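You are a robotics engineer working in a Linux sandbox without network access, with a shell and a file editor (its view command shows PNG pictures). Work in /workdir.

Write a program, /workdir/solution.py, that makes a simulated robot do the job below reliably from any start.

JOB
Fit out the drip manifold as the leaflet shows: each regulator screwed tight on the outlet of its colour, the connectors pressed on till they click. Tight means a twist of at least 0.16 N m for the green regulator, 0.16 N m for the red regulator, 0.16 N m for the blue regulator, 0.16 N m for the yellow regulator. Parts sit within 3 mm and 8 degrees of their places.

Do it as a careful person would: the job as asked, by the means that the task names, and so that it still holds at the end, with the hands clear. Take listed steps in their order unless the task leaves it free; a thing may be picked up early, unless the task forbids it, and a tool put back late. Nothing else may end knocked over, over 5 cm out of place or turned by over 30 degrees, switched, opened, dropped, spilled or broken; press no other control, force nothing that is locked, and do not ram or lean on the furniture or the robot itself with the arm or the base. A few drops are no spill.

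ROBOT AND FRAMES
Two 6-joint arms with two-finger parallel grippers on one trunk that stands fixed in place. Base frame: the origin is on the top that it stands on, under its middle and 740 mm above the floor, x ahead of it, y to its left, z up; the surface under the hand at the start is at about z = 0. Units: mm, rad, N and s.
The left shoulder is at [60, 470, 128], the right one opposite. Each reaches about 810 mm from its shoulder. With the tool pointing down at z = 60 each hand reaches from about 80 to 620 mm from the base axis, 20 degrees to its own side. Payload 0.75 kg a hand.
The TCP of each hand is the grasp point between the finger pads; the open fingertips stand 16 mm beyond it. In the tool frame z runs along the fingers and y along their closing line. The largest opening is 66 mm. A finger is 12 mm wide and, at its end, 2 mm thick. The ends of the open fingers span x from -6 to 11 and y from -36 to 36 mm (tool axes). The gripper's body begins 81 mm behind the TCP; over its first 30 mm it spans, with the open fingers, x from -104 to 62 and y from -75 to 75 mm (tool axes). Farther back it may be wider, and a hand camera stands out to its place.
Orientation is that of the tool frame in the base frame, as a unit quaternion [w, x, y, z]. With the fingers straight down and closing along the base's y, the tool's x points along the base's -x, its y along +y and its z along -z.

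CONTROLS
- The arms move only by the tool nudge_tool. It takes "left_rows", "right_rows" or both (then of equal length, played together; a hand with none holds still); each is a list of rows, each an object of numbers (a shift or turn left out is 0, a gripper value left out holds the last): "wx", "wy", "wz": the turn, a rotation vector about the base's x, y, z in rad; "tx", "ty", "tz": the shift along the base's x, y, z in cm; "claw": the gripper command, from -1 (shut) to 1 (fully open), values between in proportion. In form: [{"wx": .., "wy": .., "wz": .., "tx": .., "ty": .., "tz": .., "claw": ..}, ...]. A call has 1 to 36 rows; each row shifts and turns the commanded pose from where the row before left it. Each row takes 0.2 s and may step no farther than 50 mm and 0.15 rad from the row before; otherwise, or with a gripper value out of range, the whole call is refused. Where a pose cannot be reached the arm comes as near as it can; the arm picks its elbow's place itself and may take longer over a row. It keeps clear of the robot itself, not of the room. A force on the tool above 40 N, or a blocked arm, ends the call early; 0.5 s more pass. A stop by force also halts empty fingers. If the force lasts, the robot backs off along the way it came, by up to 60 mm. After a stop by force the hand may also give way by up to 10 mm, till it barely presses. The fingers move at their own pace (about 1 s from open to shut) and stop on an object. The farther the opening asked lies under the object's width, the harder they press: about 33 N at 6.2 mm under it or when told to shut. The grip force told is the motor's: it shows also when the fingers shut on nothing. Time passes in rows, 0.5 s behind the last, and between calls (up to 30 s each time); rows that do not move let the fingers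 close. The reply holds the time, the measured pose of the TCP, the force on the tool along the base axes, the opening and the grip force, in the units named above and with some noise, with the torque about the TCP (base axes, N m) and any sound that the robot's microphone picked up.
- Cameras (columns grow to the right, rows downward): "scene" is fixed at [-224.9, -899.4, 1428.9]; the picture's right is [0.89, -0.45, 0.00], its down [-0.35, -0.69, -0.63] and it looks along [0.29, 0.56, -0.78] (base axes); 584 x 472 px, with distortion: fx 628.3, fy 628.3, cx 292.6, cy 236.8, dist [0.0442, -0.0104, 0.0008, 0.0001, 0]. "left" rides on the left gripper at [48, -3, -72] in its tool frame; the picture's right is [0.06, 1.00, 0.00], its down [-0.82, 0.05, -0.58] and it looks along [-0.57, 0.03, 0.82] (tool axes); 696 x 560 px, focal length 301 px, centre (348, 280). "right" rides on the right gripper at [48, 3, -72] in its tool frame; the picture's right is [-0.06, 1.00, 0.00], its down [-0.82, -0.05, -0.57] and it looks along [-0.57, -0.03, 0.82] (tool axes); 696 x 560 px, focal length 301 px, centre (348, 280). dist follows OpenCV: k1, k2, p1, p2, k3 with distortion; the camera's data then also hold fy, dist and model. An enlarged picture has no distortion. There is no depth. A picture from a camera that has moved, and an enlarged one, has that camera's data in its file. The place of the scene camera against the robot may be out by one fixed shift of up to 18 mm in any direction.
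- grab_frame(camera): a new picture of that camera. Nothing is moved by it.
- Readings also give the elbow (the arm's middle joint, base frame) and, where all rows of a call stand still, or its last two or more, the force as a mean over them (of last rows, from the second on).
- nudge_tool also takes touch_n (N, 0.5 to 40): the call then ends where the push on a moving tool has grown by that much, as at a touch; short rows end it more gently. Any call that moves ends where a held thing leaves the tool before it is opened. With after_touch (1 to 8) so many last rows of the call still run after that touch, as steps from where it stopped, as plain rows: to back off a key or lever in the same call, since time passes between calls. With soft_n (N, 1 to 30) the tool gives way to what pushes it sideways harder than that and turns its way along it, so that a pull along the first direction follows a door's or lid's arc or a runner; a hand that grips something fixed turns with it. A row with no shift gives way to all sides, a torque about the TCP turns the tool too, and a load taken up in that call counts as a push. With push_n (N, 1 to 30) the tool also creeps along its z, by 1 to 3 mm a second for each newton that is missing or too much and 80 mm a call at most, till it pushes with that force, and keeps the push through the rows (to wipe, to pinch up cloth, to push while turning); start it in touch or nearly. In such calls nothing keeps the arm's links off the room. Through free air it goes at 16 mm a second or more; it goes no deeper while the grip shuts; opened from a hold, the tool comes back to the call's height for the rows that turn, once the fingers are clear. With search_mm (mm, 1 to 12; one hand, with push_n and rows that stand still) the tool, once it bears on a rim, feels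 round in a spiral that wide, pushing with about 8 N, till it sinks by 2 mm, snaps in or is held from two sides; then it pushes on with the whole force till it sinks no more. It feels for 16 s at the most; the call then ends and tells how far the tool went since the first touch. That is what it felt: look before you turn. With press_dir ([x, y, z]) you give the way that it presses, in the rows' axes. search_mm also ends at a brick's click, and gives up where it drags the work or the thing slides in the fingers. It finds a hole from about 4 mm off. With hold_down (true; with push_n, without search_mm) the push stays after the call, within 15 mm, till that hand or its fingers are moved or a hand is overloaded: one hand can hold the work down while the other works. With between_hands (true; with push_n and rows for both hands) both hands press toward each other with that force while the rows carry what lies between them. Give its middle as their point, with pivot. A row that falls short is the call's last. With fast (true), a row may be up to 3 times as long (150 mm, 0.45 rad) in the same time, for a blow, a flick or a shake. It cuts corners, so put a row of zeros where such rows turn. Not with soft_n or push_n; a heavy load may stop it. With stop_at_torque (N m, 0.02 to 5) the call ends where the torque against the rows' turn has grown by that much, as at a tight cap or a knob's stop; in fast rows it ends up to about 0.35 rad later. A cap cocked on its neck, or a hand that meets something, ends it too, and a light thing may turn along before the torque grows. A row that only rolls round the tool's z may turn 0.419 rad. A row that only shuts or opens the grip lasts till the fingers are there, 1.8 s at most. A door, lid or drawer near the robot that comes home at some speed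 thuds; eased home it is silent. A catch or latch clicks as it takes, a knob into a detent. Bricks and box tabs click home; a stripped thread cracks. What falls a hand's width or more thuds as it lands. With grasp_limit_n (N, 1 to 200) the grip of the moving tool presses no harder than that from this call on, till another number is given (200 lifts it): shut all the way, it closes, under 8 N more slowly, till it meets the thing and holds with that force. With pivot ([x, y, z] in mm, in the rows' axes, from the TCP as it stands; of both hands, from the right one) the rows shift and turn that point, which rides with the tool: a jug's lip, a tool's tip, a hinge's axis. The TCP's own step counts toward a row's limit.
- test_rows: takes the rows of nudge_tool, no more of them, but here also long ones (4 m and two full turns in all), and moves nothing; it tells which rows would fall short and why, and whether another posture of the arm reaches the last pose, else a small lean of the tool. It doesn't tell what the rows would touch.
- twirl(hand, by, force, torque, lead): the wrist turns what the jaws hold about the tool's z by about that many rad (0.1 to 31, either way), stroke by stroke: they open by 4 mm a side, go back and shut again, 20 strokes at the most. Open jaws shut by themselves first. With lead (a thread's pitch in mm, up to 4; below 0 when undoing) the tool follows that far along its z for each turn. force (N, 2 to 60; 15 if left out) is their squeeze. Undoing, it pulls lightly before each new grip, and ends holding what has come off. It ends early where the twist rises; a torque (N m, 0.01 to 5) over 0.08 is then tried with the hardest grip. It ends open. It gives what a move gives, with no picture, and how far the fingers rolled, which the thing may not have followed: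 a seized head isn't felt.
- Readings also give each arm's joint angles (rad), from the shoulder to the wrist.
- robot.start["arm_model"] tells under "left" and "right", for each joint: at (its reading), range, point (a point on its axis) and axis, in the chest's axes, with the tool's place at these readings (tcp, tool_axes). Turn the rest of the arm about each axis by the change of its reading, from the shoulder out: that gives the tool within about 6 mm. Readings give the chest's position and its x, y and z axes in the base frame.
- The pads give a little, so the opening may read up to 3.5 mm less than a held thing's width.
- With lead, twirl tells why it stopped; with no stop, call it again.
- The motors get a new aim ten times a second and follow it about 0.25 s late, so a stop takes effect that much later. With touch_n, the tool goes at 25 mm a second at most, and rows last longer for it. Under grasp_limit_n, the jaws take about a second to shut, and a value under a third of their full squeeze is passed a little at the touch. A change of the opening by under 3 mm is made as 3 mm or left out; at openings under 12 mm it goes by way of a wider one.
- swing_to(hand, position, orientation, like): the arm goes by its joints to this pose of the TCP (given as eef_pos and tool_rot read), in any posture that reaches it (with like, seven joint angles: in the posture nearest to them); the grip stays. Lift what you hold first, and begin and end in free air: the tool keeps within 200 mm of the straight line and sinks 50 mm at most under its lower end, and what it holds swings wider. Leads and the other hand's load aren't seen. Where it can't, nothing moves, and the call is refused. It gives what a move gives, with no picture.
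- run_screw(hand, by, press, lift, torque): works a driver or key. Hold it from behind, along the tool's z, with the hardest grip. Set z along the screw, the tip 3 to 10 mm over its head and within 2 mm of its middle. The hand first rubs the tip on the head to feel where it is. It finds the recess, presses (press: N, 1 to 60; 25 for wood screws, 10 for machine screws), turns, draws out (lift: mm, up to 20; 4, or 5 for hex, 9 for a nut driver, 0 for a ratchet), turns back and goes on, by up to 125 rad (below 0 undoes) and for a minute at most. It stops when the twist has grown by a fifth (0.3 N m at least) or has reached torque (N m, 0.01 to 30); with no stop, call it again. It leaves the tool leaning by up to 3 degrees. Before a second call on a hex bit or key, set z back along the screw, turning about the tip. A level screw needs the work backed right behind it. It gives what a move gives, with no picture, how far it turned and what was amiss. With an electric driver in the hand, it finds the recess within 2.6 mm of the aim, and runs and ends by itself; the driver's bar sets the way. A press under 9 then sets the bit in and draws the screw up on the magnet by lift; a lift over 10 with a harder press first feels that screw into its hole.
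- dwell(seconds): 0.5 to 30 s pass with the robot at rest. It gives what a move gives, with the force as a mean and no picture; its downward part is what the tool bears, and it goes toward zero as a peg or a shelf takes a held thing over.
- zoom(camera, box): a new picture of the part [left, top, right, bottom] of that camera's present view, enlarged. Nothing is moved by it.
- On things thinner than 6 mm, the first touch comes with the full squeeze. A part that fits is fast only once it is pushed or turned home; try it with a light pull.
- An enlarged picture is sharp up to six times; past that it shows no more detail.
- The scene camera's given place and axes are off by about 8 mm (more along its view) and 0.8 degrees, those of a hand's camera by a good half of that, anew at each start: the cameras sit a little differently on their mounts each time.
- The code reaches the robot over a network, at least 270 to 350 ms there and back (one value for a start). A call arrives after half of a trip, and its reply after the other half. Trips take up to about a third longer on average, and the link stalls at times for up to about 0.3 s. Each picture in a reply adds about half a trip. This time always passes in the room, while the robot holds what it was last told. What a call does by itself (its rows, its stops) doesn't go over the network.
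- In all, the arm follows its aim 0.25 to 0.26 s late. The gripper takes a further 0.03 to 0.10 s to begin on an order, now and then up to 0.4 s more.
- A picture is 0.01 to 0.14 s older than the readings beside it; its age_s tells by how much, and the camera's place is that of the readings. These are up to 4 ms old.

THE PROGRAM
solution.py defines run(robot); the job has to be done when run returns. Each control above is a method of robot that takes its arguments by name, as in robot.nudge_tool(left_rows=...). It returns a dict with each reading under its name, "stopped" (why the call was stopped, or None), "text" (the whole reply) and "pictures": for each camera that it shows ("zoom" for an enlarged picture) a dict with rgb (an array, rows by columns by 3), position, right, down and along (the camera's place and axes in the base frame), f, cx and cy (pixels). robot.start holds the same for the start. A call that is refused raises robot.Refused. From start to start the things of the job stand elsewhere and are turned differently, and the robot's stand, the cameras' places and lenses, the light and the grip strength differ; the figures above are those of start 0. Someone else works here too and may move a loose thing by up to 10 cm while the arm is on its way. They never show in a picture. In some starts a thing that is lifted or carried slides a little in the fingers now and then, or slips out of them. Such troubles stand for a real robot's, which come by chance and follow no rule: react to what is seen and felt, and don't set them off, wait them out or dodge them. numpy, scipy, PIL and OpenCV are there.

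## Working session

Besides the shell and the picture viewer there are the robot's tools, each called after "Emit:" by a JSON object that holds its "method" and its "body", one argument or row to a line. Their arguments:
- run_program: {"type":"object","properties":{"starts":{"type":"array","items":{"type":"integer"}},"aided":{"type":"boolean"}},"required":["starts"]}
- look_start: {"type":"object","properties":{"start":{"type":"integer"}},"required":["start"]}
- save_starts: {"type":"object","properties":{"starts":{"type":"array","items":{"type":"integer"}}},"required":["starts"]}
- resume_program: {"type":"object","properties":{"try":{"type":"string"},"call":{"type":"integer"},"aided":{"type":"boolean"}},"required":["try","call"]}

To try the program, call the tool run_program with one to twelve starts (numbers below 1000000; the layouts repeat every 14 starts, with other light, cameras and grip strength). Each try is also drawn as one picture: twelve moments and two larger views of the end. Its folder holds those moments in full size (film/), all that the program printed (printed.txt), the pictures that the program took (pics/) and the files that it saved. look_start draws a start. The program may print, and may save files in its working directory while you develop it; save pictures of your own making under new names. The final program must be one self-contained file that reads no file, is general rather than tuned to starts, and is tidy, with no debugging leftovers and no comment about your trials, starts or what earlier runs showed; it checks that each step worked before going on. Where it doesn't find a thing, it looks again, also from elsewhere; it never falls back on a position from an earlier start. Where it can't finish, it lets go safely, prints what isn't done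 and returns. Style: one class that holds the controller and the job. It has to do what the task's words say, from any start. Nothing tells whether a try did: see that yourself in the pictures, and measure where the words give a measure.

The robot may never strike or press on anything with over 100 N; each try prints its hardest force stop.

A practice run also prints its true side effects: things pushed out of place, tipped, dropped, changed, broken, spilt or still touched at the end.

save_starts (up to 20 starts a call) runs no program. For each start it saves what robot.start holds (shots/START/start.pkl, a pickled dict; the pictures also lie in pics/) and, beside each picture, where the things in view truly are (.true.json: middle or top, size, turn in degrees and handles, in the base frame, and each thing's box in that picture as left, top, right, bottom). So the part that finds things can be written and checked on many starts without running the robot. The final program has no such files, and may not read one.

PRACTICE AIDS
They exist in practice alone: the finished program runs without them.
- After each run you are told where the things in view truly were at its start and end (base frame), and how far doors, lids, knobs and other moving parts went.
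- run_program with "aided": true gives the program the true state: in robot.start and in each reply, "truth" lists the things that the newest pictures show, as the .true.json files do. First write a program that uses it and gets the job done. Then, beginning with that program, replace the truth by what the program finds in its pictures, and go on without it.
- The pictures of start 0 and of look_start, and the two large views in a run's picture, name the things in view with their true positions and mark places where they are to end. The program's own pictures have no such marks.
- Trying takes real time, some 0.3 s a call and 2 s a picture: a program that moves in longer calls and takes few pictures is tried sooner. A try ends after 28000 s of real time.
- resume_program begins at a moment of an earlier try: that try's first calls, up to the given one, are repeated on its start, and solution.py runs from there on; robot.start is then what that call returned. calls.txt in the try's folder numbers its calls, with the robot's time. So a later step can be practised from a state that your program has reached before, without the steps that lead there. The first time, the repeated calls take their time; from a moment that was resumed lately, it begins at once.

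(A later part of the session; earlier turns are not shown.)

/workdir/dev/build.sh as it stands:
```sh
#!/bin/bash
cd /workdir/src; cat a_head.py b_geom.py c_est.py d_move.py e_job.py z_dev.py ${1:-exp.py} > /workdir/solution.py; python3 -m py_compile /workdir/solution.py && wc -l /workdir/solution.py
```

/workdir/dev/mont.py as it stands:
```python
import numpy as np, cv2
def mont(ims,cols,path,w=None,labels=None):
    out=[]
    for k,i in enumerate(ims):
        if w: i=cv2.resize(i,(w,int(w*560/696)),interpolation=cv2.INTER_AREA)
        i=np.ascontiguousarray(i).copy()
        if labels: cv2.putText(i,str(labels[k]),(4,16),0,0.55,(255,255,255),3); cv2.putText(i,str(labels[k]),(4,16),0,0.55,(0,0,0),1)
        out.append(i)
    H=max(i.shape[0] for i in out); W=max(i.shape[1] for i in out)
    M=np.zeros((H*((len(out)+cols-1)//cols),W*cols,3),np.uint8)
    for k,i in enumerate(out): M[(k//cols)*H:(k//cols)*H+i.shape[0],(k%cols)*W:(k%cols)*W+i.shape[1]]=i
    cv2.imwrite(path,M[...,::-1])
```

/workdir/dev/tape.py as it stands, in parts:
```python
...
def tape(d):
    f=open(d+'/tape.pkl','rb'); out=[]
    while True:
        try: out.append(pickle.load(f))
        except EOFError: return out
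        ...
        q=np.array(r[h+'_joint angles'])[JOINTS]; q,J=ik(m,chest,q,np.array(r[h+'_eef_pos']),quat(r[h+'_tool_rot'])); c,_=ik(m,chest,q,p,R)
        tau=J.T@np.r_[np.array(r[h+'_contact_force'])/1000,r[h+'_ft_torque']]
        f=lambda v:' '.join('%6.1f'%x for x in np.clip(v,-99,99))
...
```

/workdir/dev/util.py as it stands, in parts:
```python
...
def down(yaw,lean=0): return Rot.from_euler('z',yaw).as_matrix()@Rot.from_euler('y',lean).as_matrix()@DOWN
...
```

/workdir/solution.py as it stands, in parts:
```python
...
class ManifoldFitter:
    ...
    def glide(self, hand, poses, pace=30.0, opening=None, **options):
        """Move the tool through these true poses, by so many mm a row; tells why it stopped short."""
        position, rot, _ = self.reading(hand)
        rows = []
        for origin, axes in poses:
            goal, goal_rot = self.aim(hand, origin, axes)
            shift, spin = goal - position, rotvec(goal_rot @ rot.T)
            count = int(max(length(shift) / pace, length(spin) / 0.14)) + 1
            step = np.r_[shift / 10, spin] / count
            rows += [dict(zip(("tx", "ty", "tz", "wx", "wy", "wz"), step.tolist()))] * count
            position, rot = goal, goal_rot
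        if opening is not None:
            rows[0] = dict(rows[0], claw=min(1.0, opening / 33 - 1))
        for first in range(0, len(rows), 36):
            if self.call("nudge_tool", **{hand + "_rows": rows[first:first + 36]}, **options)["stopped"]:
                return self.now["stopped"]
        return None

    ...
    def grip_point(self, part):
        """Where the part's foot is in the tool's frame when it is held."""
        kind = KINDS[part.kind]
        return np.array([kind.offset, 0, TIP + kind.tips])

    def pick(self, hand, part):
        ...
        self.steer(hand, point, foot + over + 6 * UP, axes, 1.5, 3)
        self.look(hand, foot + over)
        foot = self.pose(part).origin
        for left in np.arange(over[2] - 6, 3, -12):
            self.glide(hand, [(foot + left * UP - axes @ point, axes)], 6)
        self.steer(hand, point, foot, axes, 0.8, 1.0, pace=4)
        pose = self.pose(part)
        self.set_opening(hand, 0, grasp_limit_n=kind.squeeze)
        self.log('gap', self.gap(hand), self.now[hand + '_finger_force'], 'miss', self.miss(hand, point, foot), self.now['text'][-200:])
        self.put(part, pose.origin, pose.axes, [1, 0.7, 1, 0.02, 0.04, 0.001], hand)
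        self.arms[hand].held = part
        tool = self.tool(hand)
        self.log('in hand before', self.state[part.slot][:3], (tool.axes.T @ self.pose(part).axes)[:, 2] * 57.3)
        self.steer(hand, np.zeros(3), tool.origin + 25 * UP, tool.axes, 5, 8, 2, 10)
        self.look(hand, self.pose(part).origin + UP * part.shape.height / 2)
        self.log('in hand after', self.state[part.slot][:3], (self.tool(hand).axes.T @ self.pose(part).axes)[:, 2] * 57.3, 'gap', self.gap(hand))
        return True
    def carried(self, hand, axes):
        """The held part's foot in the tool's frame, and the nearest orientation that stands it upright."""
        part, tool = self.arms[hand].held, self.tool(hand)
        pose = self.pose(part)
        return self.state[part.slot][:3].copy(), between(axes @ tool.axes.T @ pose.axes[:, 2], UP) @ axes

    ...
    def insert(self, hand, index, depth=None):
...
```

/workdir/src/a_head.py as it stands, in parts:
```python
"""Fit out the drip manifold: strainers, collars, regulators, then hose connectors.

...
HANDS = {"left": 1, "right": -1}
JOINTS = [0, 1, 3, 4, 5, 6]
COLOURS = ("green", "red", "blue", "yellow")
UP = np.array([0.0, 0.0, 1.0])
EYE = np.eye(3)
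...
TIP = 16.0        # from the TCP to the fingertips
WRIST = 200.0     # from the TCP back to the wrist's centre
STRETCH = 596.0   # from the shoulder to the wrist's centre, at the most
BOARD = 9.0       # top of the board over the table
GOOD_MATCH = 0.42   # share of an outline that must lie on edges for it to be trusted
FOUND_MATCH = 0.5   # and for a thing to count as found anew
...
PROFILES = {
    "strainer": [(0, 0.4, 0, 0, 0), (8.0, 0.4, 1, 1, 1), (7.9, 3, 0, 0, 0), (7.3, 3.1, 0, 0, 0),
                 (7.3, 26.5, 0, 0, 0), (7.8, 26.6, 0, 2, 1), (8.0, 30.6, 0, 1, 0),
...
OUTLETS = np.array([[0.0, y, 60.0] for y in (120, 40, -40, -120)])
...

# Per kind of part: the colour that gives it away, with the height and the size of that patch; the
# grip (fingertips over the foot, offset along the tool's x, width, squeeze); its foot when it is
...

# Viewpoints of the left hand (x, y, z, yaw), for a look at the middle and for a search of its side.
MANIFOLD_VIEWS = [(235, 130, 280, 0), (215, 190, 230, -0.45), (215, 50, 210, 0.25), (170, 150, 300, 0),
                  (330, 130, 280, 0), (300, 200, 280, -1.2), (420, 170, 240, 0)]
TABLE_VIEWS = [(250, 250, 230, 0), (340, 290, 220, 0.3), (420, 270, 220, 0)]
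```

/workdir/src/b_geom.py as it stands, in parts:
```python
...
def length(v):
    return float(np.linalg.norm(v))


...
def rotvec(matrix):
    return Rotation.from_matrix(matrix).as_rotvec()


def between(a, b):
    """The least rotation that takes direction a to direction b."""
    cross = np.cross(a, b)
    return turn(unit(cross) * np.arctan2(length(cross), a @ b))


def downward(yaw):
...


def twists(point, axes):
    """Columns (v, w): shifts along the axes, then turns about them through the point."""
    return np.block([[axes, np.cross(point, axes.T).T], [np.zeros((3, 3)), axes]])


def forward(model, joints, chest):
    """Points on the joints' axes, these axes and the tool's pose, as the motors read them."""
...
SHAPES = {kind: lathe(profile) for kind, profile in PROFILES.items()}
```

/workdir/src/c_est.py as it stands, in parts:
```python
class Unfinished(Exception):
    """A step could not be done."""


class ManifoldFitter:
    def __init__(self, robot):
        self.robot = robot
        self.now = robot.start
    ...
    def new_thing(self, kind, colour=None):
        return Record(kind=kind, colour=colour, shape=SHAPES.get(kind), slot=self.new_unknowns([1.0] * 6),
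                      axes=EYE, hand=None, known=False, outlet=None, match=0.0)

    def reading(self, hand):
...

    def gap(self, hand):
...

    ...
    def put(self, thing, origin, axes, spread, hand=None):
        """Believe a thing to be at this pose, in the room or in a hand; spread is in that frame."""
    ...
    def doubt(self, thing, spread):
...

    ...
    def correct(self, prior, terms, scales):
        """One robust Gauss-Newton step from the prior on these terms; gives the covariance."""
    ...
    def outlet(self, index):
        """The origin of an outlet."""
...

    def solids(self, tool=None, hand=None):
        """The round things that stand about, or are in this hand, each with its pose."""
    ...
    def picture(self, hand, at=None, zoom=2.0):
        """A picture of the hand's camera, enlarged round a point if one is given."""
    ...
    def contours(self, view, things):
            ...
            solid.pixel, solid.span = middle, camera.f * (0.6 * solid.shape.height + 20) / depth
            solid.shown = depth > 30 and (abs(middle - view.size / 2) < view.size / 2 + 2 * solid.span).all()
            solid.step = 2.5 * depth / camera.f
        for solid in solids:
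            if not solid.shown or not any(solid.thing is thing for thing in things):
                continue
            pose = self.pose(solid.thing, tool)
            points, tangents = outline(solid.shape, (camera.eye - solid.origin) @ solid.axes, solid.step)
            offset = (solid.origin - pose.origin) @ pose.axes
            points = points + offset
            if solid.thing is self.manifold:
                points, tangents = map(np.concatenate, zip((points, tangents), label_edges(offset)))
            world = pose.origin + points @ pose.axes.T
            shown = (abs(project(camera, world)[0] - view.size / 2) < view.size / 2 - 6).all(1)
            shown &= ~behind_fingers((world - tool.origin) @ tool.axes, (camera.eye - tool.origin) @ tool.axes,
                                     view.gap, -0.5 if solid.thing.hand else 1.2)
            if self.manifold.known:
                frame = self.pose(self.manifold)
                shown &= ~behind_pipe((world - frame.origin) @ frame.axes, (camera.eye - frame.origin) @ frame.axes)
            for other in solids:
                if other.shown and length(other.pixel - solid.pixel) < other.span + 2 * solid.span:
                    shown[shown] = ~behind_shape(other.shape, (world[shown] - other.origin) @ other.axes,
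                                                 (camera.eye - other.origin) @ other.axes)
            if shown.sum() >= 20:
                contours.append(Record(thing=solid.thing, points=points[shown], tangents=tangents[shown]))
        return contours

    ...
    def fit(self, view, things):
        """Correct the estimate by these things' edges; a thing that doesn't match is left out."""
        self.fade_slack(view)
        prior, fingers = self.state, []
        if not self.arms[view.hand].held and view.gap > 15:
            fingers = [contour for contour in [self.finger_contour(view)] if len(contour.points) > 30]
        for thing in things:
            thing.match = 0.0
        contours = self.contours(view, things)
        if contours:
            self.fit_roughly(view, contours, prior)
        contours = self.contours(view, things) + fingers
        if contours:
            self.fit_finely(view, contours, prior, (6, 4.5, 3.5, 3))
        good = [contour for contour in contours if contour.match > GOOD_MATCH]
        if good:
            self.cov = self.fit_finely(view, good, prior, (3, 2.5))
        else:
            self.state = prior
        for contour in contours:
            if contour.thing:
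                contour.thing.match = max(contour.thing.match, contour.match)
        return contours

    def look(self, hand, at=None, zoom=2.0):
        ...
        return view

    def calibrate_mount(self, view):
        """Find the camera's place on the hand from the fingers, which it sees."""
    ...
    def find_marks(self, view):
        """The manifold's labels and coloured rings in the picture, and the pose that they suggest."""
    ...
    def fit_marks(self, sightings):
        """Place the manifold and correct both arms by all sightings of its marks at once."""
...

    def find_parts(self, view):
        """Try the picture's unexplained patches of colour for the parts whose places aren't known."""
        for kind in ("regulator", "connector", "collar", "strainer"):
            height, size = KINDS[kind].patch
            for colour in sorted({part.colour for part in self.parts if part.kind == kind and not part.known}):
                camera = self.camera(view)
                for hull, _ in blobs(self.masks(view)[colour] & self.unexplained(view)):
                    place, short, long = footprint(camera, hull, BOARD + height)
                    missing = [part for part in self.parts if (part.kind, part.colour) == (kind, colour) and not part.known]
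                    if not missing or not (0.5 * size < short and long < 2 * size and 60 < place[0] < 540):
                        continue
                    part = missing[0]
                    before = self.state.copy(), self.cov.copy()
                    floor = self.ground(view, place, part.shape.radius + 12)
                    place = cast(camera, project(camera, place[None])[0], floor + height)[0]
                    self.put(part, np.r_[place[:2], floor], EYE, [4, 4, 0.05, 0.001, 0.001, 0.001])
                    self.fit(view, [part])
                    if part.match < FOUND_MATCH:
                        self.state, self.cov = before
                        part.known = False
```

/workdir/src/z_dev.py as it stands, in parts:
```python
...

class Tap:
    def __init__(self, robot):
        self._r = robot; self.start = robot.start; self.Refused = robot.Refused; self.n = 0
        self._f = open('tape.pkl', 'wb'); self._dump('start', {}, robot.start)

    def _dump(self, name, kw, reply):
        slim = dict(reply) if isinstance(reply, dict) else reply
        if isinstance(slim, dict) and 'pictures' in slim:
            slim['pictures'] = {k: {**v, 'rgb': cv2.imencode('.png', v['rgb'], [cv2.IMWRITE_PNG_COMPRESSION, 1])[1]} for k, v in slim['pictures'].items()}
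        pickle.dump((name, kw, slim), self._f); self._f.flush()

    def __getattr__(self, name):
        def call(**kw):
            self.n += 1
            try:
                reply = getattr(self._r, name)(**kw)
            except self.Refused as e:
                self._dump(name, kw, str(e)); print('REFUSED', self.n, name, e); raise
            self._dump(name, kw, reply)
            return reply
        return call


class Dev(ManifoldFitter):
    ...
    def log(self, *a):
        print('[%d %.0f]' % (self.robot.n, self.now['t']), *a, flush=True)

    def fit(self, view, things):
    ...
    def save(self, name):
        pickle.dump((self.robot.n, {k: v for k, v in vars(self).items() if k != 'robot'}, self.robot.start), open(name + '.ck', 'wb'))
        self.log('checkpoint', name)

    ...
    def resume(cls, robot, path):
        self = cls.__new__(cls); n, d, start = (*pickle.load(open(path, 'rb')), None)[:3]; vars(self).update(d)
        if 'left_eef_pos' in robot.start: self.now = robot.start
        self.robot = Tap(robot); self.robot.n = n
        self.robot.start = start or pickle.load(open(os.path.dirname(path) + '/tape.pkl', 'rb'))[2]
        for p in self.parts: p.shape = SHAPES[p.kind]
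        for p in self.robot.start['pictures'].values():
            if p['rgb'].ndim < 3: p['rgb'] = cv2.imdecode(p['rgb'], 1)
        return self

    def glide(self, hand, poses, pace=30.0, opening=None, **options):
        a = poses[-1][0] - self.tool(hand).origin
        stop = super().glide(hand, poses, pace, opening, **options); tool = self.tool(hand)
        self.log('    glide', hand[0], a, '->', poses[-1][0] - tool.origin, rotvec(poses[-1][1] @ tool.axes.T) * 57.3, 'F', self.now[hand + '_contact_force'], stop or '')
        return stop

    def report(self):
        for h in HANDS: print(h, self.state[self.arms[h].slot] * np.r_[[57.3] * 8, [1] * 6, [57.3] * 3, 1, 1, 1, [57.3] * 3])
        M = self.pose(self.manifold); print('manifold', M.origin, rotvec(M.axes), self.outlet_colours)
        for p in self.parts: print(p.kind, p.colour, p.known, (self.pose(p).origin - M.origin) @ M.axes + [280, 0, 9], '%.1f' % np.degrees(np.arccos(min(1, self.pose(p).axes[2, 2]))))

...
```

View /workdir/pics/a.png

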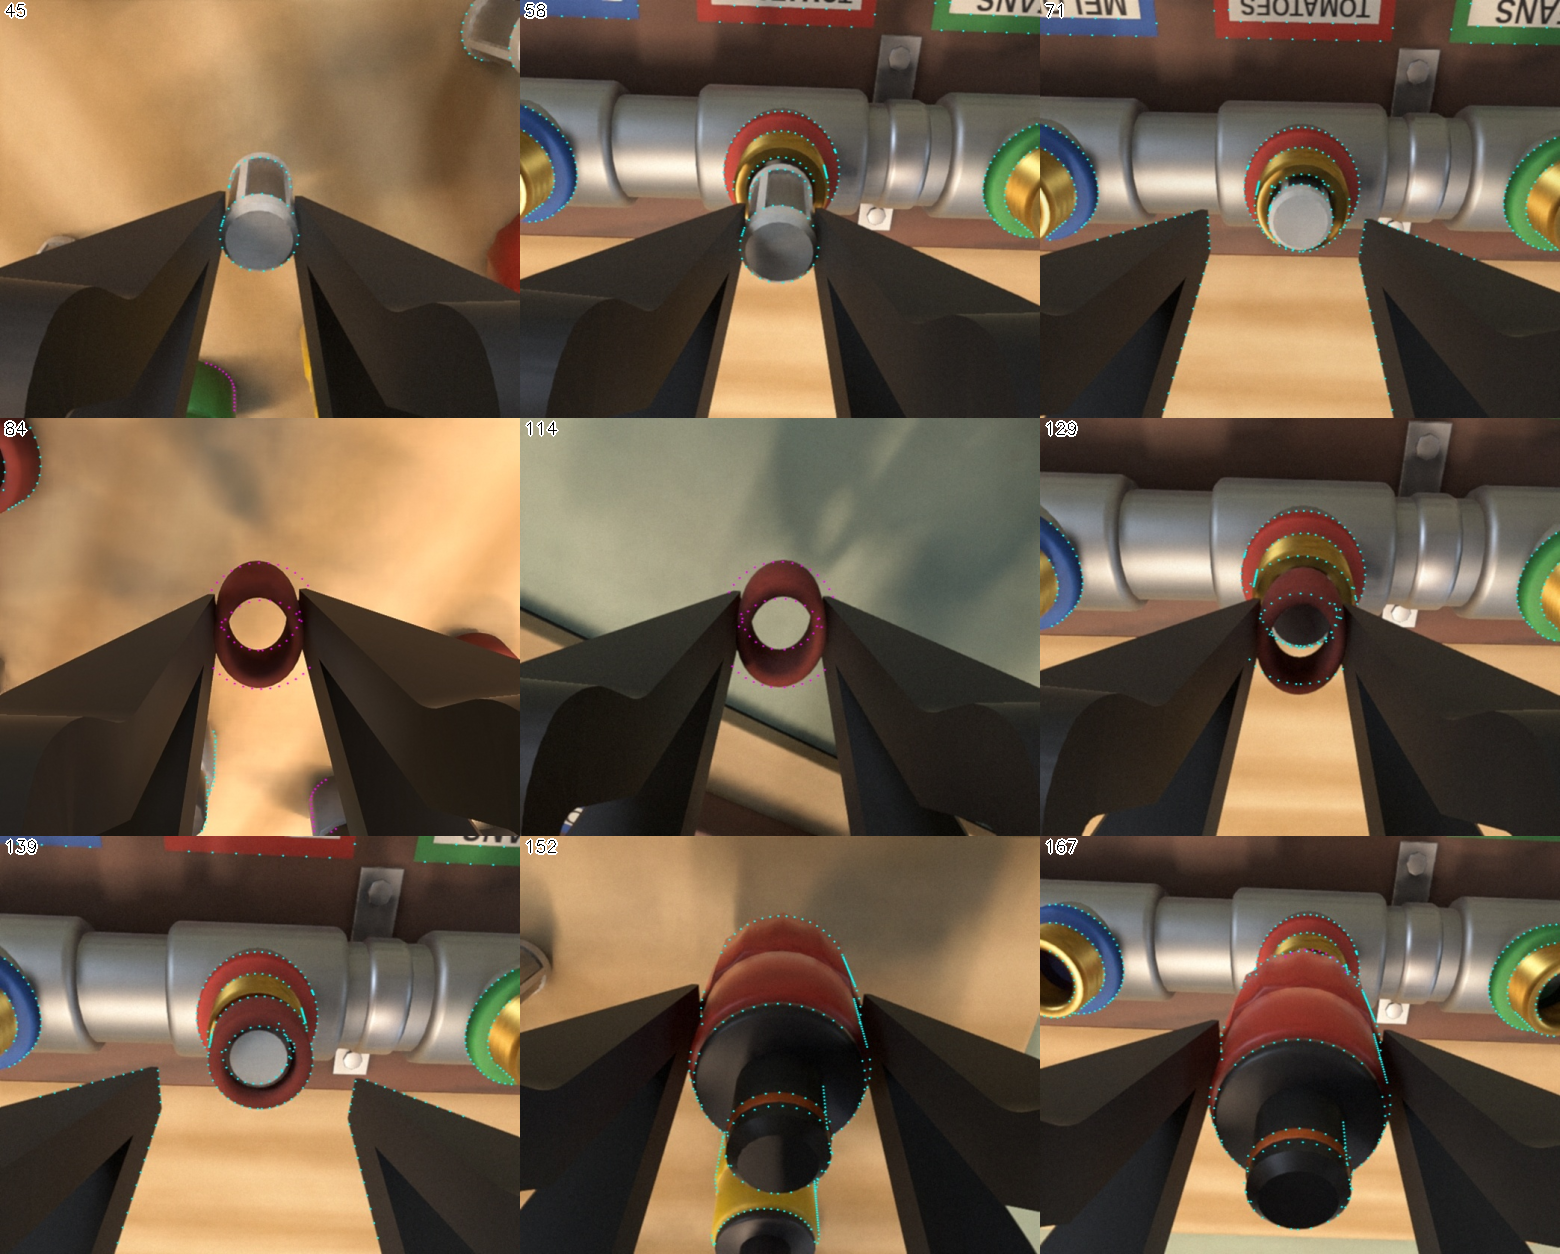

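```bash
cd /workdir; cp -r src src_v1
python3 - <<'E'
import re
def sub(path, old, new, n=1):
    s=open(path).read(); assert s.count(old)>=1,(path,old); open(path,'w').write(s.replace(old,new) if n==0 else s.replace(old,new,n))
a='/workdir/src/a_head.py'
sub(a,'(8.0, 0.4, 1, 1, 1), (7.9, 3, 0, 0, 0)','(8.0, 0.4, 1, 1, 1), (7.9, 3, 0, 2, 0)')
s=open(a).read()
i=s.index('# Per kind of part'); j=s.index('# Viewpoints')
s=s[:i]+'''# Per kind of part, in the leaflet's order: the colour that gives it away, with the height and size
# of that patch; the grip (fingertips over the foot, offset along the tool's x, width, opening asked
# for, squeeze); and over the outlet's origin, the top of what it goes onto, its foot when it has
# been put on, and its foot when it is home.
KINDS = {
    "strainer": Record(colour="white", patch=(31, 15), tips=22.0, offset=3.0, width=16, shut=0,
                       squeeze=10, mouth=22.5, rest=2.5, seat=1.3),
    "collar": Record(colour="red", patch=(8, 27), tips=3.0, offset=3.0, width=25, shut=22,
                     squeeze=6, mouth=33.5, rest=22.7, seat=22.4),
    "regulator": Record(colour=None, patch=(22, 42), tips=26.0, offset=0.0, width=34, shut=0,
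                        squeeze=25, mouth=35.0, rest=15.0, seat=9.5),
    "connector": Record(colour="dark", patch=(25, 40), tips=22.0, offset=2.0, width=26, shut=0,
                        squeeze=200, mouth=78.0, rest=62.0, seat=59.5),
}

'''+s[j:]
s=s.replace('STRETCH = 596.0 ','STRETCH = 590.0 ')
open(a,'w').write(s)
c='/workdir/src/c_est.py'
sub(c,'''            offset = (solid.origin - pose.origin) @ pose.axes
            points = points + offset
''','''            offset = (solid.origin - pose.origin) @ pose.axes
            points = points + offset
            if solid.thing.hand and solid.thing.kind == "collar":
                across = tool.axes[:, 1] @ pose.axes
                points -= np.outer(points @ across, across) * np.clip(1 - view.gap / (2 * solid.shape.radius), 0, 0.3)
''')
sub(c,'''                    missing = [part for part in self.parts if (part.kind, part.colour) == (kind, colour) and not part.known]
''','''                    missing = [part for part in self.missing() if (part.kind, part.colour) == (kind, colour)]
''')
sub(c,'''sorted({part.colour for part in self.parts if part.kind == kind and not part.known})''','''sorted({part.colour for part in self.missing() if part.kind == kind})''')
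sub(c,'''    def find_parts(self, view):''','''    def missing(self):
        return [part for part in self.parts if not part.known and part.outlet is None]

    def find_parts(self, view):''')
sub(c,'''        for thing in things:
            thing.match = 0.0
        contours = self.contours(view, things)
''','''        for thing in things:
            thing.match, thing.shown = 0.0, 0.0
        contours = self.contours(view, things)
''')
sub(c,'''                contour.thing.match = max(contour.thing.match, contour.match)
''','''                contour.thing.match = max(contour.thing.match, contour.match)
                contour.thing.shown = max(contour.thing.shown, contour.shown)
''')
sub(c,'''                contours.append(Record(thing=solid.thing, points=points[shown], tangents=tangents[shown]))
''','''                contours.append(Record(thing=solid.thing, points=points[shown], tangents=tangents[shown],
                                       shown=shown.mean()))
''')
sub(c,'outlet=None, match=0.0)','outlet=None, match=0.0, shown=0.0)')
E
cat > src/d_move.py <<'E'

    # ---- moving ----

    def call(self, control, **arguments):
        """Use a control; tells why it stopped short, if it did."""
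        self.now = getattr(self.robot, control)(**arguments)
        return self.now["stopped"]

    def aim(self, hand, origin, axes):
        """What the arm has to read for the tool truly to be at this pose."""
        joints = self.reading(hand)[2]
        for _ in range(30):
            chain = forward(self.arms[hand].model, joints, self.chest)
            bend, shift, _ = self.bend(hand, chain)
            position, rot = (origin - shift) @ bend, bend.T @ axes
            error = np.r_[(position - chain.tcp) / 200, rotvec(rot @ chain.rot.T)]
            if length(error) < 1e-3:
                break
            rates = np.r_[np.cross(chain.axes, chain.tcp - chain.points).T / 200, chain.axes.T]
            step = np.linalg.solve(rates.T @ rates + 0.002 * np.eye(6), rates.T @ error)
            joints = joints + step * min(1, 0.4 / abs(step).max())
        return position, rot

    def stretch(self, hand, origin, axes):
        """How far the wrist would be from the shoulder."""
        position, rot = self.aim(hand, origin, axes)
        return length(position - WRIST * rot[:, 2] - self.chest - self.arms[hand].model["point"][1])

    def play(self, hand, rows, **options):
        for first in range(0, len(rows), 36):
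            if self.call("nudge_tool", **{hand + "_rows": rows[first:first + 36]}, **options):
                raise Mishap(self.now["stopped"])

    def glide(self, hand, poses, pace=30.0, opening=None):
        """Move the tool through these true poses, by so many mm a row."""
        position, rot, _ = self.reading(hand)
        rows = []
        for origin, axes in poses:
            goal, goal_rot = self.aim(hand, origin, axes)
            shift, spin = goal - position, rotvec(goal_rot @ rot.T)
            count = int(max(length(shift) / pace, length(spin) / 0.14)) + 1
            rows += [row(shift / count, spin / count)] * count
            position, rot = goal, goal_rot
        if opening is not None:
            rows[0] = dict(rows[0], claw=claw(opening))
        self.play(hand, rows)

    def roll(self, hand, angle):
        """Turn the wrist's last joint to this reading."""
        _, _, joints = self.reading(hand)
        spin = forward(self.arms[hand].model, joints, self.chest).axes[-1] * (angle - joints[-1])
        count = int(length(spin) / 0.14) + 1
        self.play(hand, [row(np.zeros(3), spin / count)] * count)

    def set_opening(self, hand, opening, **options):
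        self.call("nudge_tool", **{hand + "_rows": [{"claw": claw(opening)}]}, **options)

    def miss(self, hand, point, goal):
        """From a point that rides on the tool to its goal."""
        tool = self.tool(hand)
        return goal - tool.origin - tool.axes @ point

    def push(self, hand):
        return self.now[hand + "_contact_force"][2]

    def sink(self, hand, point, goal, axes, step):
        """Bring a point on the tool straight over its goal and a step down.

        It never goes up, for the joints have play and the tool would jump.
        """
        above = -self.miss(hand, point, goal)[2]
        step = np.clip(step, 0, max(above + 0.5, 0))
        self.glide(hand, [(goal + UP * (above - step) - axes @ point, axes)], max(3, step / 3))

    def close_in(self, hand, point, goal, axes, aside):
        """Sink toward the goal till the point is just over it, and no farther off than aside."""
        for _ in range(8):
            miss = self.miss(hand, point, goal)
            if length(miss[:2]) < aside and miss[2] > -8:
                return
            self.sink(hand, point, goal, axes, 0.4 * (-miss[2] - 1))

    def lower(self, hand, point, goal, axes, step=5.0):
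        """Sink the point to its goal, or till the tool bears on something; tells how far it is short."""
        free = [self.push(hand)]
        for _ in range(16):
            above = -self.miss(hand, point, goal)[2]
            if above < 0.7 or self.push(hand) > max(np.median(free), 0) + TOUCH:
                break
            free.append(self.push(hand))
            self.sink(hand, point, goal, axes, step)
        return -self.miss(hand, point, goal)[2]

    def rise(self, hand, height):
        """Go straight up till the TCP is at about this height."""
        tool = self.tool(hand)
        for extra in (8, 0, 0):
            if self.tool(hand).origin[2] < height - 6:
                self.glide(hand, [(np.r_[tool.origin[:2], height + extra], tool.axes)], 15)

    def obstacles(self, but=None):
        """Upright cylinders (x, y, radius, top) round all that stands on the table."""
        cylinders = [(*self.chest[:2], 50.0, 70.0)]
        for solid in self.solids():
            if solid.thing is not but:
                tilt = length(solid.axes[:2, 2])
                for height in np.linspace(0, solid.shape.height, 2 + int(4 * tilt)):
                    centre = solid.origin + solid.axes[:, 2] * height
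                    cylinders.append((*centre[:2], solid.shape.radius, centre[2] + solid.shape.radius * tilt))
        if self.manifold.known:
            frame = self.pose(self.manifold)
            for y in np.linspace(-170, 170, 18):
                for x, radius, top in ((0, 24, 62), (-45, 17, 19), (30, 17, 19)):
                    centre = frame.origin + frame.axes @ [x, y, top]
                    cylinders.append((*centre[:2], radius, centre[2]))
        return np.array(cylinders)

    def clearance(self, origin, axes, opening, but=None):
        """How far the gripper would stay from everything, there and on its way down to there."""
        points = [(x, side * (opening / 2 + 2 + 0.46 * up), TIP - up) for side in (1, -1)
                  for up in (0, 10, 20, 35, 50, 70) for x in (-2 - 0.37 * up, 3, 9 + 0.19 * up)]
        points += [(x, y, -81) for x in (-25, 10, 45) for y in np.linspace(-75, 75, 7)]
        points += [(x, y, -81) for x in (-104, -65, 62) for y in (-30, 0, 30)]
        points = origin + np.array(points) @ axes.T
        cylinders = np.r_[self.obstacles(but), [(*self.chest[:2], 35.0, 1000.0)]]
        aside = np.linalg.norm(points[:, None, :2] - cylinders[:, :2], axis=2) - cylinders[:, 2]
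        return np.maximum(aside, points[:, 2:] - cylinders[:, 3]).min()

    def best_yaw(self, hand, place, point, opening, but=None):
        """The tool's orientation, pointing down, with the most room for a point on it at this place."""
        def merit(yaw):
            return min(self.clearance(place - downward(yaw) @ point, downward(yaw), opening, but), 20) - 3 * abs(yaw)
        return downward(max(np.radians(np.arange(-105, 61, 15)) * HANDS[hand], key=merit))

    def overhang(self, hand):
        """How far the fingers, or what they hold, reach below the TCP."""
        held = self.arms[hand].held
        return max(TIP, self.tool(hand).origin[2] - self.pose(held).origin[2] if held else 0)

    def travel(self, hand, origin, axes, opening=None):
        """Go up, across above all that is in the way, and down to this pose."""
        here = self.tool(hand)
        cylinders, way = self.obstacles(), origin[:2] - here.origin[:2]
        along = np.clip((cylinders[:, :2] - here.origin[:2]) @ way / max(way @ way, 1), 0, 1)
        aside = np.linalg.norm(here.origin[:2] + along[:, None] * way - cylinders[:, :2], axis=1) - cylinders[:, 2]
        top = max(BOARD + SHAPES["regulator"].height, (cylinders[:, 3] - 1.5 * np.maximum(aside - 45, 0)).max())
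        height = top + self.overhang(hand) + 22
        self.rise(hand, height)
        above = np.r_[origin[:2], max(origin[2], height)]
        self.glide(hand, [(above, axes)], 30 if self.arms[hand].held else 45, opening)
        if above[2] > origin[2] + 3:
            self.glide(hand, [(origin, axes)], 15)

    def park(self, hand):
        place = np.array([230.0, 380.0 * HANDS[hand], 220.0])
        if length(self.tool(hand).origin - place) > 60:
            self.travel(hand, place, downward(0))

    def make_room(self, hand):
        self.park(OTHER[hand])

    def go_and_look(self, hand, x, y, z, yaw):
        """Take the hand to a viewpoint, given for the left one and mirrored for the right."""
        self.make_room(hand)
        self.travel(hand, np.array([x, y * HANDS[hand], z], float), downward(yaw * HANDS[hand]), 66)
        return self.picture(hand)

    def take_stock(self, view):
        """Fit all that the picture shows, forget loose parts that are gone, and find them anew."""
        self.fit(view, [self.manifold] + self.parts)
        for part in self.parts:
            if part.outlet is None and not part.hand and part.shown > 0.4 and part.match < 0.25:
                part.known = False
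        self.find_parts(view)

    def survey(self):
        """Calibrate both arms on the manifold, and find the parts."""
        sightings = []
        for hand in HANDS:
            calibrated, found = False, 0
            for viewpoint in MANIFOLD_VIEWS:
                view = self.go_and_look(hand, *viewpoint)
                calibrated = calibrated or self.calibrate_mount(view)
                marks = self.find_marks(view)
                if marks and (not sightings or marks.colours == sightings[0].colours):
                    sightings.append(marks)
                    found += 1
                if found == 3:
                    break
            if not (found and calibrated):
                raise Unfinished("the %s hand's camera doesn't find the manifold" % hand)
        self.fit_marks(sightings)
        for marks in sightings:
            self.fit(marks.view, [self.manifold])
        for hand in reversed(HANDS):
            for viewpoint in TABLE_VIEWS[:3]:
                self.take_stock(self.go_and_look(hand, *viewpoint))
E
cat > src/e_job.py <<'E'

    # ---- handling ----

    def grip_point(self, part):
        """Where the part's foot is in the tool's frame when it is held."""
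        kind = KINDS[part.kind]
        return np.array([kind.offset, 0, TIP + kind.tips])

    def middle(self, part, share=0.5):
        pose = self.pose(part)
        return pose.origin + pose.axes[:, 2] * share * part.shape.height

    def reach(self, hand, part, foot):
        """The arm's stretch with the part held a little above this place."""
        return self.stretch(hand, foot + 25 * UP - downward(0) @ self.grip_point(part), downward(0))

    def pick(self, hand, part):
        kind, point = KINDS[part.kind], self.grip_point(part)
        opening, over = kind.width + 22, UP * (part.shape.height - kind.tips)
        self.make_room(hand)
        for _ in range(3):
            foot = self.pose(part).origin
            axes = self.best_yaw(hand, foot, point, opening, part)
            self.travel(hand, foot + over + 32 * UP - axes @ point, axes, opening)
            self.doubt(part, [2, 2, 0, 0, 0, 0])
            self.take_stock(self.picture(hand))
            if part.match < GOOD_MATCH or length(self.pose(part).origin - foot) > 15:
                part.known = part.known and part.match > GOOD_MATCH
                raise Mishap("the %s isn't where it was" % part.kind)
            if self.clearance(foot - axes @ point, axes, opening, part) > 8:
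                break
        self.sink(hand, point, self.pose(part).origin + over + 12 * UP, axes, 40)
        self.doubt(part, [0.5, 0.5, 0, 0, 0, 0])
        self.look(hand, self.middle(part))
        if part.match < GOOD_MATCH:
            raise Mishap("the %s isn't where it was" % part.kind)
        foot = self.pose(part).origin
        self.close_in(hand, point, foot + over, axes, 3)
        if over[2] > 15:
            self.lower(hand, point, foot + 10 * UP, axes, 12)
        self.close_in(hand, point, foot, axes, 1.0)
        if self.lower(hand, point, foot, axes) > 3:
            raise Mishap("the fingers don't get down to the %s" % part.kind)
        pose = self.pose(part)
        self.set_opening(hand, kind.shut, grasp_limit_n=kind.squeeze)
        if not -4.5 < self.gap(hand) - kind.width < 4:
            part.known = False
            raise Mishap("the fingers don't hold the %s" % part.kind)
        tool = self.tool(hand)
        centred = pose.origin - tool.axes[:, 1] * ((pose.origin - tool.origin) @ tool.axes[:, 1])
        self.put(part, centred, pose.axes, [1, 0.7, 1, 0.02, 0.03, 0.001], hand)
        self.arms[hand].held = part

    def check_hold(self, hand, doubt):
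        """See how the held part sits in the fingers now."""
        part = self.arms[hand].held
        view = self.picture(hand, self.middle(part, 0.25))
        before = self.state, self.cov.copy()
        for factor in (doubt, 3, 8):
            self.state, self.cov = before[0], before[1].copy()
            self.doubt(part, factor * np.array([0.7, 0.2, 0.7, 0.005, 0.02, 0]))
            self.fit(view, [self.manifold] + self.parts)
            if part.match > GOOD_MATCH:
                return
        raise Mishap("the %s isn't in the fingers as it was" % part.kind)

    def carried(self, hand, axes):
        """The held part's foot in the tool's frame, and the nearest orientation that stands it upright."""
        part, tool = self.arms[hand].held, self.tool(hand)
        pose = self.pose(part)
        return self.state[part.slot][:3].copy(), between(axes @ tool.axes.T @ pose.axes[:, 2], UP) @ axes

    def line_up(self, hand, goal, axes, aside):
        """Bring the held part's foot just over the goal, which each look may correct."""
        point, axes = self.carried(hand, axes)
        self.travel(hand, goal() + 30 * UP - axes @ point, axes)
        self.check_hold(hand, 1.5)
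        point, axes = self.carried(hand, axes)
        self.sink(hand, point, goal() + 12 * UP, axes, 40)
        self.check_hold(hand, 0.5)
        point, axes = self.carried(hand, axes)
        self.close_in(hand, point, goal(), axes, aside)
        return point, axes

    def release(self, hand):
        """Count the held part as standing where it is."""
        part = self.arms[hand].held
        pose = self.pose(part)
        self.arms[hand].held = None
        self.put(part, pose.origin, pose.axes, [1, 1, 1.5, 0.03, 0.03, 0.001])

    def withdraw(self, hand, part):
        """Open the fingers, lift them off the part and look at it."""
        self.set_opening(hand, KINDS[part.kind].width + 24)
        self.rise(hand, self.middle(part, 1)[2] + TIP + 15)
        self.look(hand, self.middle(part))

    def free_spot(self):
        """A place that both hands reach, with room for them."""
        spots = [np.array([x, y, 0.0]) for x in (140, 115) for y in (0, 30, -30, 60, -60)]
        return max(spots, key=lambda spot: min(self.clearance(spot + 20 * UP, downward(0), 30), 30) - abs(spot[1]) / 20
                   + spot[0] / 20)

    def set_down(self, hand, place):
        part = self.arms[hand].held
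        axes = self.best_yaw(hand, place, self.grip_point(part), KINDS[part.kind].width + 24)
        point, axes = self.line_up(hand, lambda: place, axes, 4)
        self.lower(hand, point, place - UP, axes, 4)
        self.release(hand)
        self.put(part, np.r_[self.pose(part).origin[:2], place[2]], EYE, [1.5, 1.5, 0.5, 0.001, 0.001, 0.001])
        self.withdraw(hand, part)

    def offset(self, part, index):
        """How far a part is beside its outlet's axis and above its seat, and its tilt."""
        pose = self.pose(part)
        offset = pose.origin - self.outlet(index)
        return length(offset[:2]), offset[2] - KINDS[part.kind].seat, np.arccos(min(1, pose.axes[2, 2]))

    def screw(self, hand, part, index):
        """Turn a regulator that stands on its thread till it is tight."""
        point, roll = self.grip_point(part), self.reading(hand)[2][-1]
        for _ in range(7):
            stopped = self.call("twirl", hand=hand, by=8.0, force=20, torque=TWIST, lead=PITCH)
            self.doubt(self.manifold, [0.5, 0.5, 0, 0, 0, 0.003])
            self.doubt(part, [1, 1, 2, 0.02, 0.02, 0])
            self.look(hand, self.middle(part))
            self.log('twirl', stopped, self.now['fingers rolled'], self.offset(part, index), self.miss(hand, point, self.pose(part).origin))
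            if stopped:
                break
            tool, foot = self.tool(hand), self.pose(part).origin
            axes = between(tool.axes[:, 2], -UP) @ tool.axes
            for _ in range(3):
                if length(self.miss(hand, point, foot)[:2]) > 1.2:
                    self.sink(hand, point, foot, axes, 0)
        self.save('tight%d' % index)
        self.set_opening(hand, 0, grasp_limit_n=200)
        axis = self.tool(hand).axes[:, 2]
        before = self.reading(hand)[2][-1]
        stop = self.call("nudge_tool", **{hand + "_rows": [row(np.zeros(3), self.reading(hand)[1][:, 2] * 0.03)] * 12}, stop_at_torque=0.2)
        self.log('proof', stop, before - self.reading(hand)[2][-1], self.now[hand + '_ft_torque'], self.now[hand + '_finger_force'], self.now.get('sound'))
        self.withdraw(hand, part)
        self.roll(hand, roll)

    def press(self, hand, point, index, axes):
        """Push the held connector home."""
        for force in (12, 20, 28):
            stop = self.call("nudge_tool", **{hand + "_rows": [row(np.zeros(3), np.zeros(3))] * 8}, push_n=force)
            self.log('press', force, stop, self.miss(hand, point, self.outlet(index)), self.now[hand + '_contact_force'],
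                     {k: v for k, v in self.now.items() if not k.startswith(('left', 'right', 'chest', 'text', 'pictures'))}, self.now['text'].split('chest axes')[1][60:])
            if 'click' in self.now['text']:
                break

    def mount(self, hand, index):
        """Put the held part on an outlet and make it fast."""
        part = self.arms[hand].held
        kind = KINDS[part.kind]
        point, axes = self.line_up(hand, lambda: self.outlet(index) + kind.mouth * UP, downward(0), 0.8)
        short = self.lower(hand, point, self.outlet(index) + kind.rest * UP, axes)
        self.log('lowered', short, self.miss(hand, point, self.outlet(index)))
        if part.kind == "connector":
            self.press(hand, point, index, axes)
        self.release(hand)
        if part.kind == "regulator":
            self.screw(hand, part, index)
        else:
            self.withdraw(hand, part)
        aside, above, tilt = self.offset(part, index)
        self.log('RESULT', part.kind, index, 'aside %.1f above %.1f tilt %.1f match %.2f' % (aside, above, tilt * 57.3, part.match))
        if part.match < GOOD_MATCH or aside > 3 or above > 3 or tilt > 0.14:
            raise Mishap("the %s doesn't sit on its outlet" % part.kind)
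        part.outlet = index

    # ---- the job ----

    def candidates(self, kind, index):
        colour = KINDS[kind].colour or self.outlet_colours[index]
        return [part for part in self.parts if (part.kind, part.colour) == (kind, colour) and part.outlet is None]

    def choose(self, kind, index):
        """The part to go on this outlet: one in a hand, or else the nearest; search if none is known."""
        viewpoints = [(hand, viewpoint) for hand in HANDS for viewpoint in TABLE_VIEWS]
        side = self.pose(self.candidates(kind, index)[0]).origin[1]
        for hand, viewpoint in sorted(viewpoints, key=lambda item: -HANDS[item[0]] * side):
            known = [part for part in self.candidates(kind, index) if part.known]
            if known:
                return min(known, key=lambda part: (not part.hand, length(self.pose(part).origin - self.outlet(index))))
            self.take_stock(self.go_and_look(hand, *viewpoint))
        raise Unfinished("no %s is to be found" % kind)

    def advance(self, part, index):
        """Take a part one step nearer to sitting on its outlet."""
        mouth = self.outlet(index) + KINDS[part.kind].mouth * UP
        if not part.hand:
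            foot = self.pose(part).origin
            self.pick(min(HANDS, key=lambda hand: (max(self.reach(hand, part, foot), STRETCH),
                                                   self.reach(hand, part, mouth))), part)
        if self.reach(part.hand, part, mouth) < max(STRETCH, self.reach(OTHER[part.hand], part, mouth)):
            self.mount(part.hand, index)
        else:
            self.set_down(part.hand, self.free_spot())

    def recover(self):
        """After a mishap: see whether a held part is still held, and get the hands clear."""
        for hand, arm in self.arms.items():
            if arm.held:
                try:
                    self.check_hold(hand, 1.5)
                except Mishap:
                    arm.held.known = False
                    self.release(hand)
            if not arm.held:
                self.set_opening(hand, 66)
                self.rise(hand, 170)

    def fit_outlet(self, kind, index):
        for _ in range(8):
            part = self.choose(kind, index)
            self.save('%s%d_%d' % (kind, index, self.robot.n))
            try:
                self.advance(part, index)
            except Mishap as mishap:
                self.log('MISHAP', mishap)
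                self.save('mishap_%d' % self.robot.n)
                self.recover()
            if part.outlet is not None:
                return
        raise Unfinished("the %s doesn't go on" % kind)

    def work(self):
        self.survey()
        order = sorted(range(len(OUTLETS)), key=lambda index: abs(self.outlet(index)[1] - self.chest[1]))
        for kind in KINDS:
            for index in order:
                try:
                    self.fit_outlet(kind, index)
                except Unfinished as reason:
                    print("Not done on the %s outlet: %s." % (self.outlet_colours[index], reason))
        for hand in HANDS:
            self.park(hand)
E
python3 - <<'E'
def sub(path, old, new):
    s=open(path).read(); assert s.count(old)==1,(path,old,s.count(old)); open(path,'w').write(s.replace(old,new))
sub('/workdir/src/a_head.py','JOINTS = [','OTHER = {"left": "right", "right": "left"}\nJOINTS = [')
sub('/workdir/src/a_head.py','GOOD_MATCH = 0.42','TOUCH = 5.0       # N beyond the joints\' friction that count as a touch\nPITCH = 1.8       # of the outlets\' threads\nTWIST = 0.25      # N m to which a regulator is tightened\nGOOD_MATCH = 0.42')
sub('/workdir/src/b_geom.py','def twists(','''def row(shift, spin):
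    return dict(zip(("tx", "ty", "tz", "wx", "wy", "wz"), np.r_[shift / 10, spin].tolist()))


def claw(opening):
    return min(1.0, opening / 33 - 1)


def twists(''')
sub('/workdir/src/c_est.py','''    """A step could not be done."""
''','''    """A step could not be done."""


class Mishap(Exception):
    """A step went wrong, and may be tried again."""
''')
sub('/workdir/src/e_job.py','''                    arm.held.known = False
                    self.release(hand)
''','''                    part = arm.held
                    self.release(hand)
                    part.known = False
''')
s=open('/workdir/src/z_dev.py').read()
i=s.index('    def glide'); j=s.index('    def report')
s=s[:i]+'''    def glide(self, hand, poses, pace=30.0, opening=None):
        a = poses[-1][0] - self.tool(hand).origin
        try:
            super().glide(hand, poses, pace, opening)
        finally:
            tool = self.tool(hand)
            self.log('    glide', hand[0], a, '->', poses[-1][0] - tool.origin, rotvec(poses[-1][1] @ tool.axes.T) * 57.3, 'F', self.now[hand + '_contact_force'], self.now['stopped'] or '')

    def call(self, control, **kw):
        stop = super().call(control, **kw)
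        extra = {k: v for k, v in self.now.items() if v and not k.startswith(('left', 'right', 'chest', 'text', 'pictures', 'fingers', 'strokes')) and k != 't'}
        if extra: self.log('  NOTE', control, extra)
        return stop

    def set_opening(self, hand, opening, **kw):
        super().set_opening(hand, opening, **kw)
        self.log('    grip', hand[0], opening, '->', self.gap(hand), self.now[hand + '_finger_force'])

    def check_hold(self, hand, doubt):
        p = self.arms[hand].held
        try:
            super().check_hold(hand, doubt)
        finally:
            self.log('  hold', self.state[p.slot][:3], (self.tool(hand).axes.T @ self.pose(p).axes)[:2, 2] * 57.3, 'gap', self.gap(hand), '%.2f' % p.match)

    def pick(self, hand, part):
        self.log('PICK', hand, part.kind, part.colour, self.pose(part).origin)
        super().pick(hand, part)
        self.log('  picked', self.state[part.slot][:3], (self.tool(hand).axes.T @ self.pose(part).axes)[:2, 2] * 57.3)

    def mount(self, hand, index):
        self.log('MOUNT', hand, index, self.outlet(index))
        super().mount(hand, index)

    def set_down(self, hand, place):
        self.log('SET DOWN', hand, place)
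        super().set_down(hand, place)

'''+s[j:]
s=s.replace('''print('[%d %.0f]' % (self.robot.n, self.now['t']), *a, flush=True)''','''print('[%d %.0f]' % (self.robot.n, self.now['t']), *a, file=LOG, flush=True)''').replace("class Tap:","LOG = open('log.txt', 'a')\n\n\nclass Tap:")
s=s.replace("        for p in self.parts: p.shape = SHAPES[p.kind]\n","        for p in self.parts: p.shape = SHAPES[p.kind]\n        for p in self.parts + [self.manifold]: vars(p).setdefault('shown', 0.0)\n")
s=s.replace("pickle.dump((self.robot.n, {k: v for k, v in vars(self).items() if k != 'robot'}, self.robot.start)","pickle.dump((self.robot.n, {k: v for k, v in vars(self).items() if k != 'robot'}, self.robot.start)")
open('/workdir/src/z_dev.py','w').write(s)
E
cat > src/exp.py <<'E'


def run(robot):
    f = Dev.resume(robot, '/workdir/runs/009_start0/tight.ck')
    for p in f.parts:
        if length(f.pose(p).origin[:2] - f.outlet(1)[:2]) < 5:
            p.outlet = 1
    reg = [p for p in f.parts if p.outlet == 1 and p.kind == 'regulator'][0]
    hand = 'left'
    f.set_opening(hand, 0, grasp_limit_n=200)
    for k in range(2):
        before = f.reading(hand)[2][-1]
        stop = f.call("nudge_tool", **{hand + "_rows": [row(np.zeros(3), f.reading(hand)[1][:, 2] * 0.03)] * 12}, stop_at_torque=0.15)
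        f.log('proof', stop, before - f.reading(hand)[2][-1], f.now[hand + '_ft_torque'], f.now[hand + '_finger_force'])
        if stop: break
    f.withdraw(hand, reg); f.log(f.offset(reg, 1)); f.roll(hand, 1.0)
    f.fit_outlet('connector', 1)
    f.fit_outlet('strainer', 2)
    f.fit_outlet('collar', 2)
E
dev/build.sh
cat > dev/mm.py <<'E'
import sys,cv2,glob,os,pickle
sys.path.insert(0,'/workdir/dev')
from mont import mont
# usage: mm.py rundir cols width n1 n2 ...   (n -> overlay, pN -> plain picture from the tape; nearest at or before n)
d=sys.argv[1]; cols=int(sys.argv[2]); w=int(sys.argv[3]); ims=[]; names=[]
if os.path.exists('/workdir/pics/a.png'): os.remove('/workdir/pics/a.png')
ov=sorted(int(os.path.basename(g)[:-4]) for g in glob.glob(d+'/ov/*.jpg'))
plain={}
if any(a[0]=='p' for a in sys.argv[4:]):
    first=int(open(d+'/first.txt').read()) if os.path.exists(d+'/first.txt') else 0
    f=open(d+'/tape.pkl','rb'); n=first
    while True:
        try: name,kw,r=pickle.load(f)
        except EOFError: break
        if isinstance(r,dict) and r.get('pictures'): plain[n]=list(r['pictures'].values())[0]['rgb']
        n+=1
for a in sys.argv[4:]:
    if a[0]=='p': n=max(k for k in plain if k<=int(a[1:])); ims.append(cv2.imdecode(plain[n],1)); names.append('p%d'%n)
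    else: n=max(k for k in ov if k<=int(a)); ims.append(cv2.imread(d+'/ov/%04d.jpg'%n)[...,::-1]); names.append(str(n))
mont(ims,cols,'/workdir/pics/a.png',w,names)
E
python3 - <<'E'
p='/workdir/src/z_dev.py'; s=open(p).read()
s=s.replace("self.robot = Tap(robot); self.robot.n = n\n","self.robot = Tap(robot); self.robot.n = n; open('first.txt', 'w').write(str(n))\n"); open(p,'w').write(s)
E
dev/build.sh; python3 -m pyflakes solution.py
```

```text
1364 /workdir/solution.py
1364 /workdir/solution.py
python3.13: No module named pyflakes
```

Emit:
{"method": "resume_program", "body": {
  "try": "009_start0",
  "call": 183
}}

```text
start 0: the program ran to its end; ended at 560 s after 131 calls; force stops 0; side effects: none; picture: runs/010_start0/film.png
truly, at the start (base frame, mm): gauze strainer middle [230.0, 265.0, 25.0], turned -90.0 degrees; sealing collar middle [230.0, -220.0, 15.0], turned -90.0 degrees; gauze strainer middle [300.0, 265.0, 25.0], turned -90.0 degrees; sealing collar middle [300.0, -220.0, 15.0], turned -90.0 degrees; gauze strainer middle [370.0, 265.0, 25.0], turned -90.0 degrees; sealing collar middle [370.0, -220.0, 15.0], turned -90.0 degrees; gauze strainer middle [440.0, 265.0, 25.0], turned -90.0 degrees; sealing collar middle [440.0, -220.0, 15.0], turned -90.0 degrees; green regulator middle [370.0, 340.0, 44.0], turned -90.0 degrees; red regulator middle [230.0, 340.0, 44.0], turned -90.0 degrees; blue regulator middle [440.0, 340.0, 44.0], turned -90.0 degrees; yellow regulator middle [300.0, 340.0, 44.0], turned -90.0 degrees; hose connector middle [230.0, -285.0, 38.0], turned -90.0 degrees; hose connector middle [300.0, -285.0, 38.0], turned -90.0 degrees; hose connector middle [370.0, -285.0, 38.0], turned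 -90.0 degrees; hose connector middle [440.0, -285.0, 38.0], turned -90.0 degrees
truly, at the end (base frame, mm): gauze strainer middle [281.0, -19.0, 85.0], turned -78.0 degrees; sealing collar middle [281.0, -19.0, 97.0], turned -147.0 degrees; gauze strainer middle [370.0, 265.0, 25.0], turned -90.0 degrees; sealing collar middle [370.0, -220.0, 15.0], turned -90.0 degrees; gauze strainer middle [440.0, 265.0, 25.0], turned -90.0 degrees; sealing collar middle [440.0, -220.0, 15.0], turned -90.0 degrees; green regulator middle [370.0, 340.0, 44.0], turned -90.0 degrees; red regulator middle [280.0, 60.0, 113.0], turned 91.0 degrees; blue regulator middle [440.0, 340.0, 44.0], turned -90.0 degrees; yellow regulator middle [300.0, 340.0, 44.0], turned -90.0 degrees; hose connector middle [230.0, -285.0, 38.0], turned -90.0 degrees; hose connector middle [280.0, 60.0, 157.0], turned -89.0 degrees; hose connector middle [370.0, -285.0, 38.0], turned -90.0 degrees; hose connector middle [440.0, -285.0, 38.0], turned -90.0 degrees; drip manifold middle [272.0, 20.0, 50.0], turned -90.0 degrees; manifold board middle [340.0, 50.0, 5.0], turned -90.0 degrees
```

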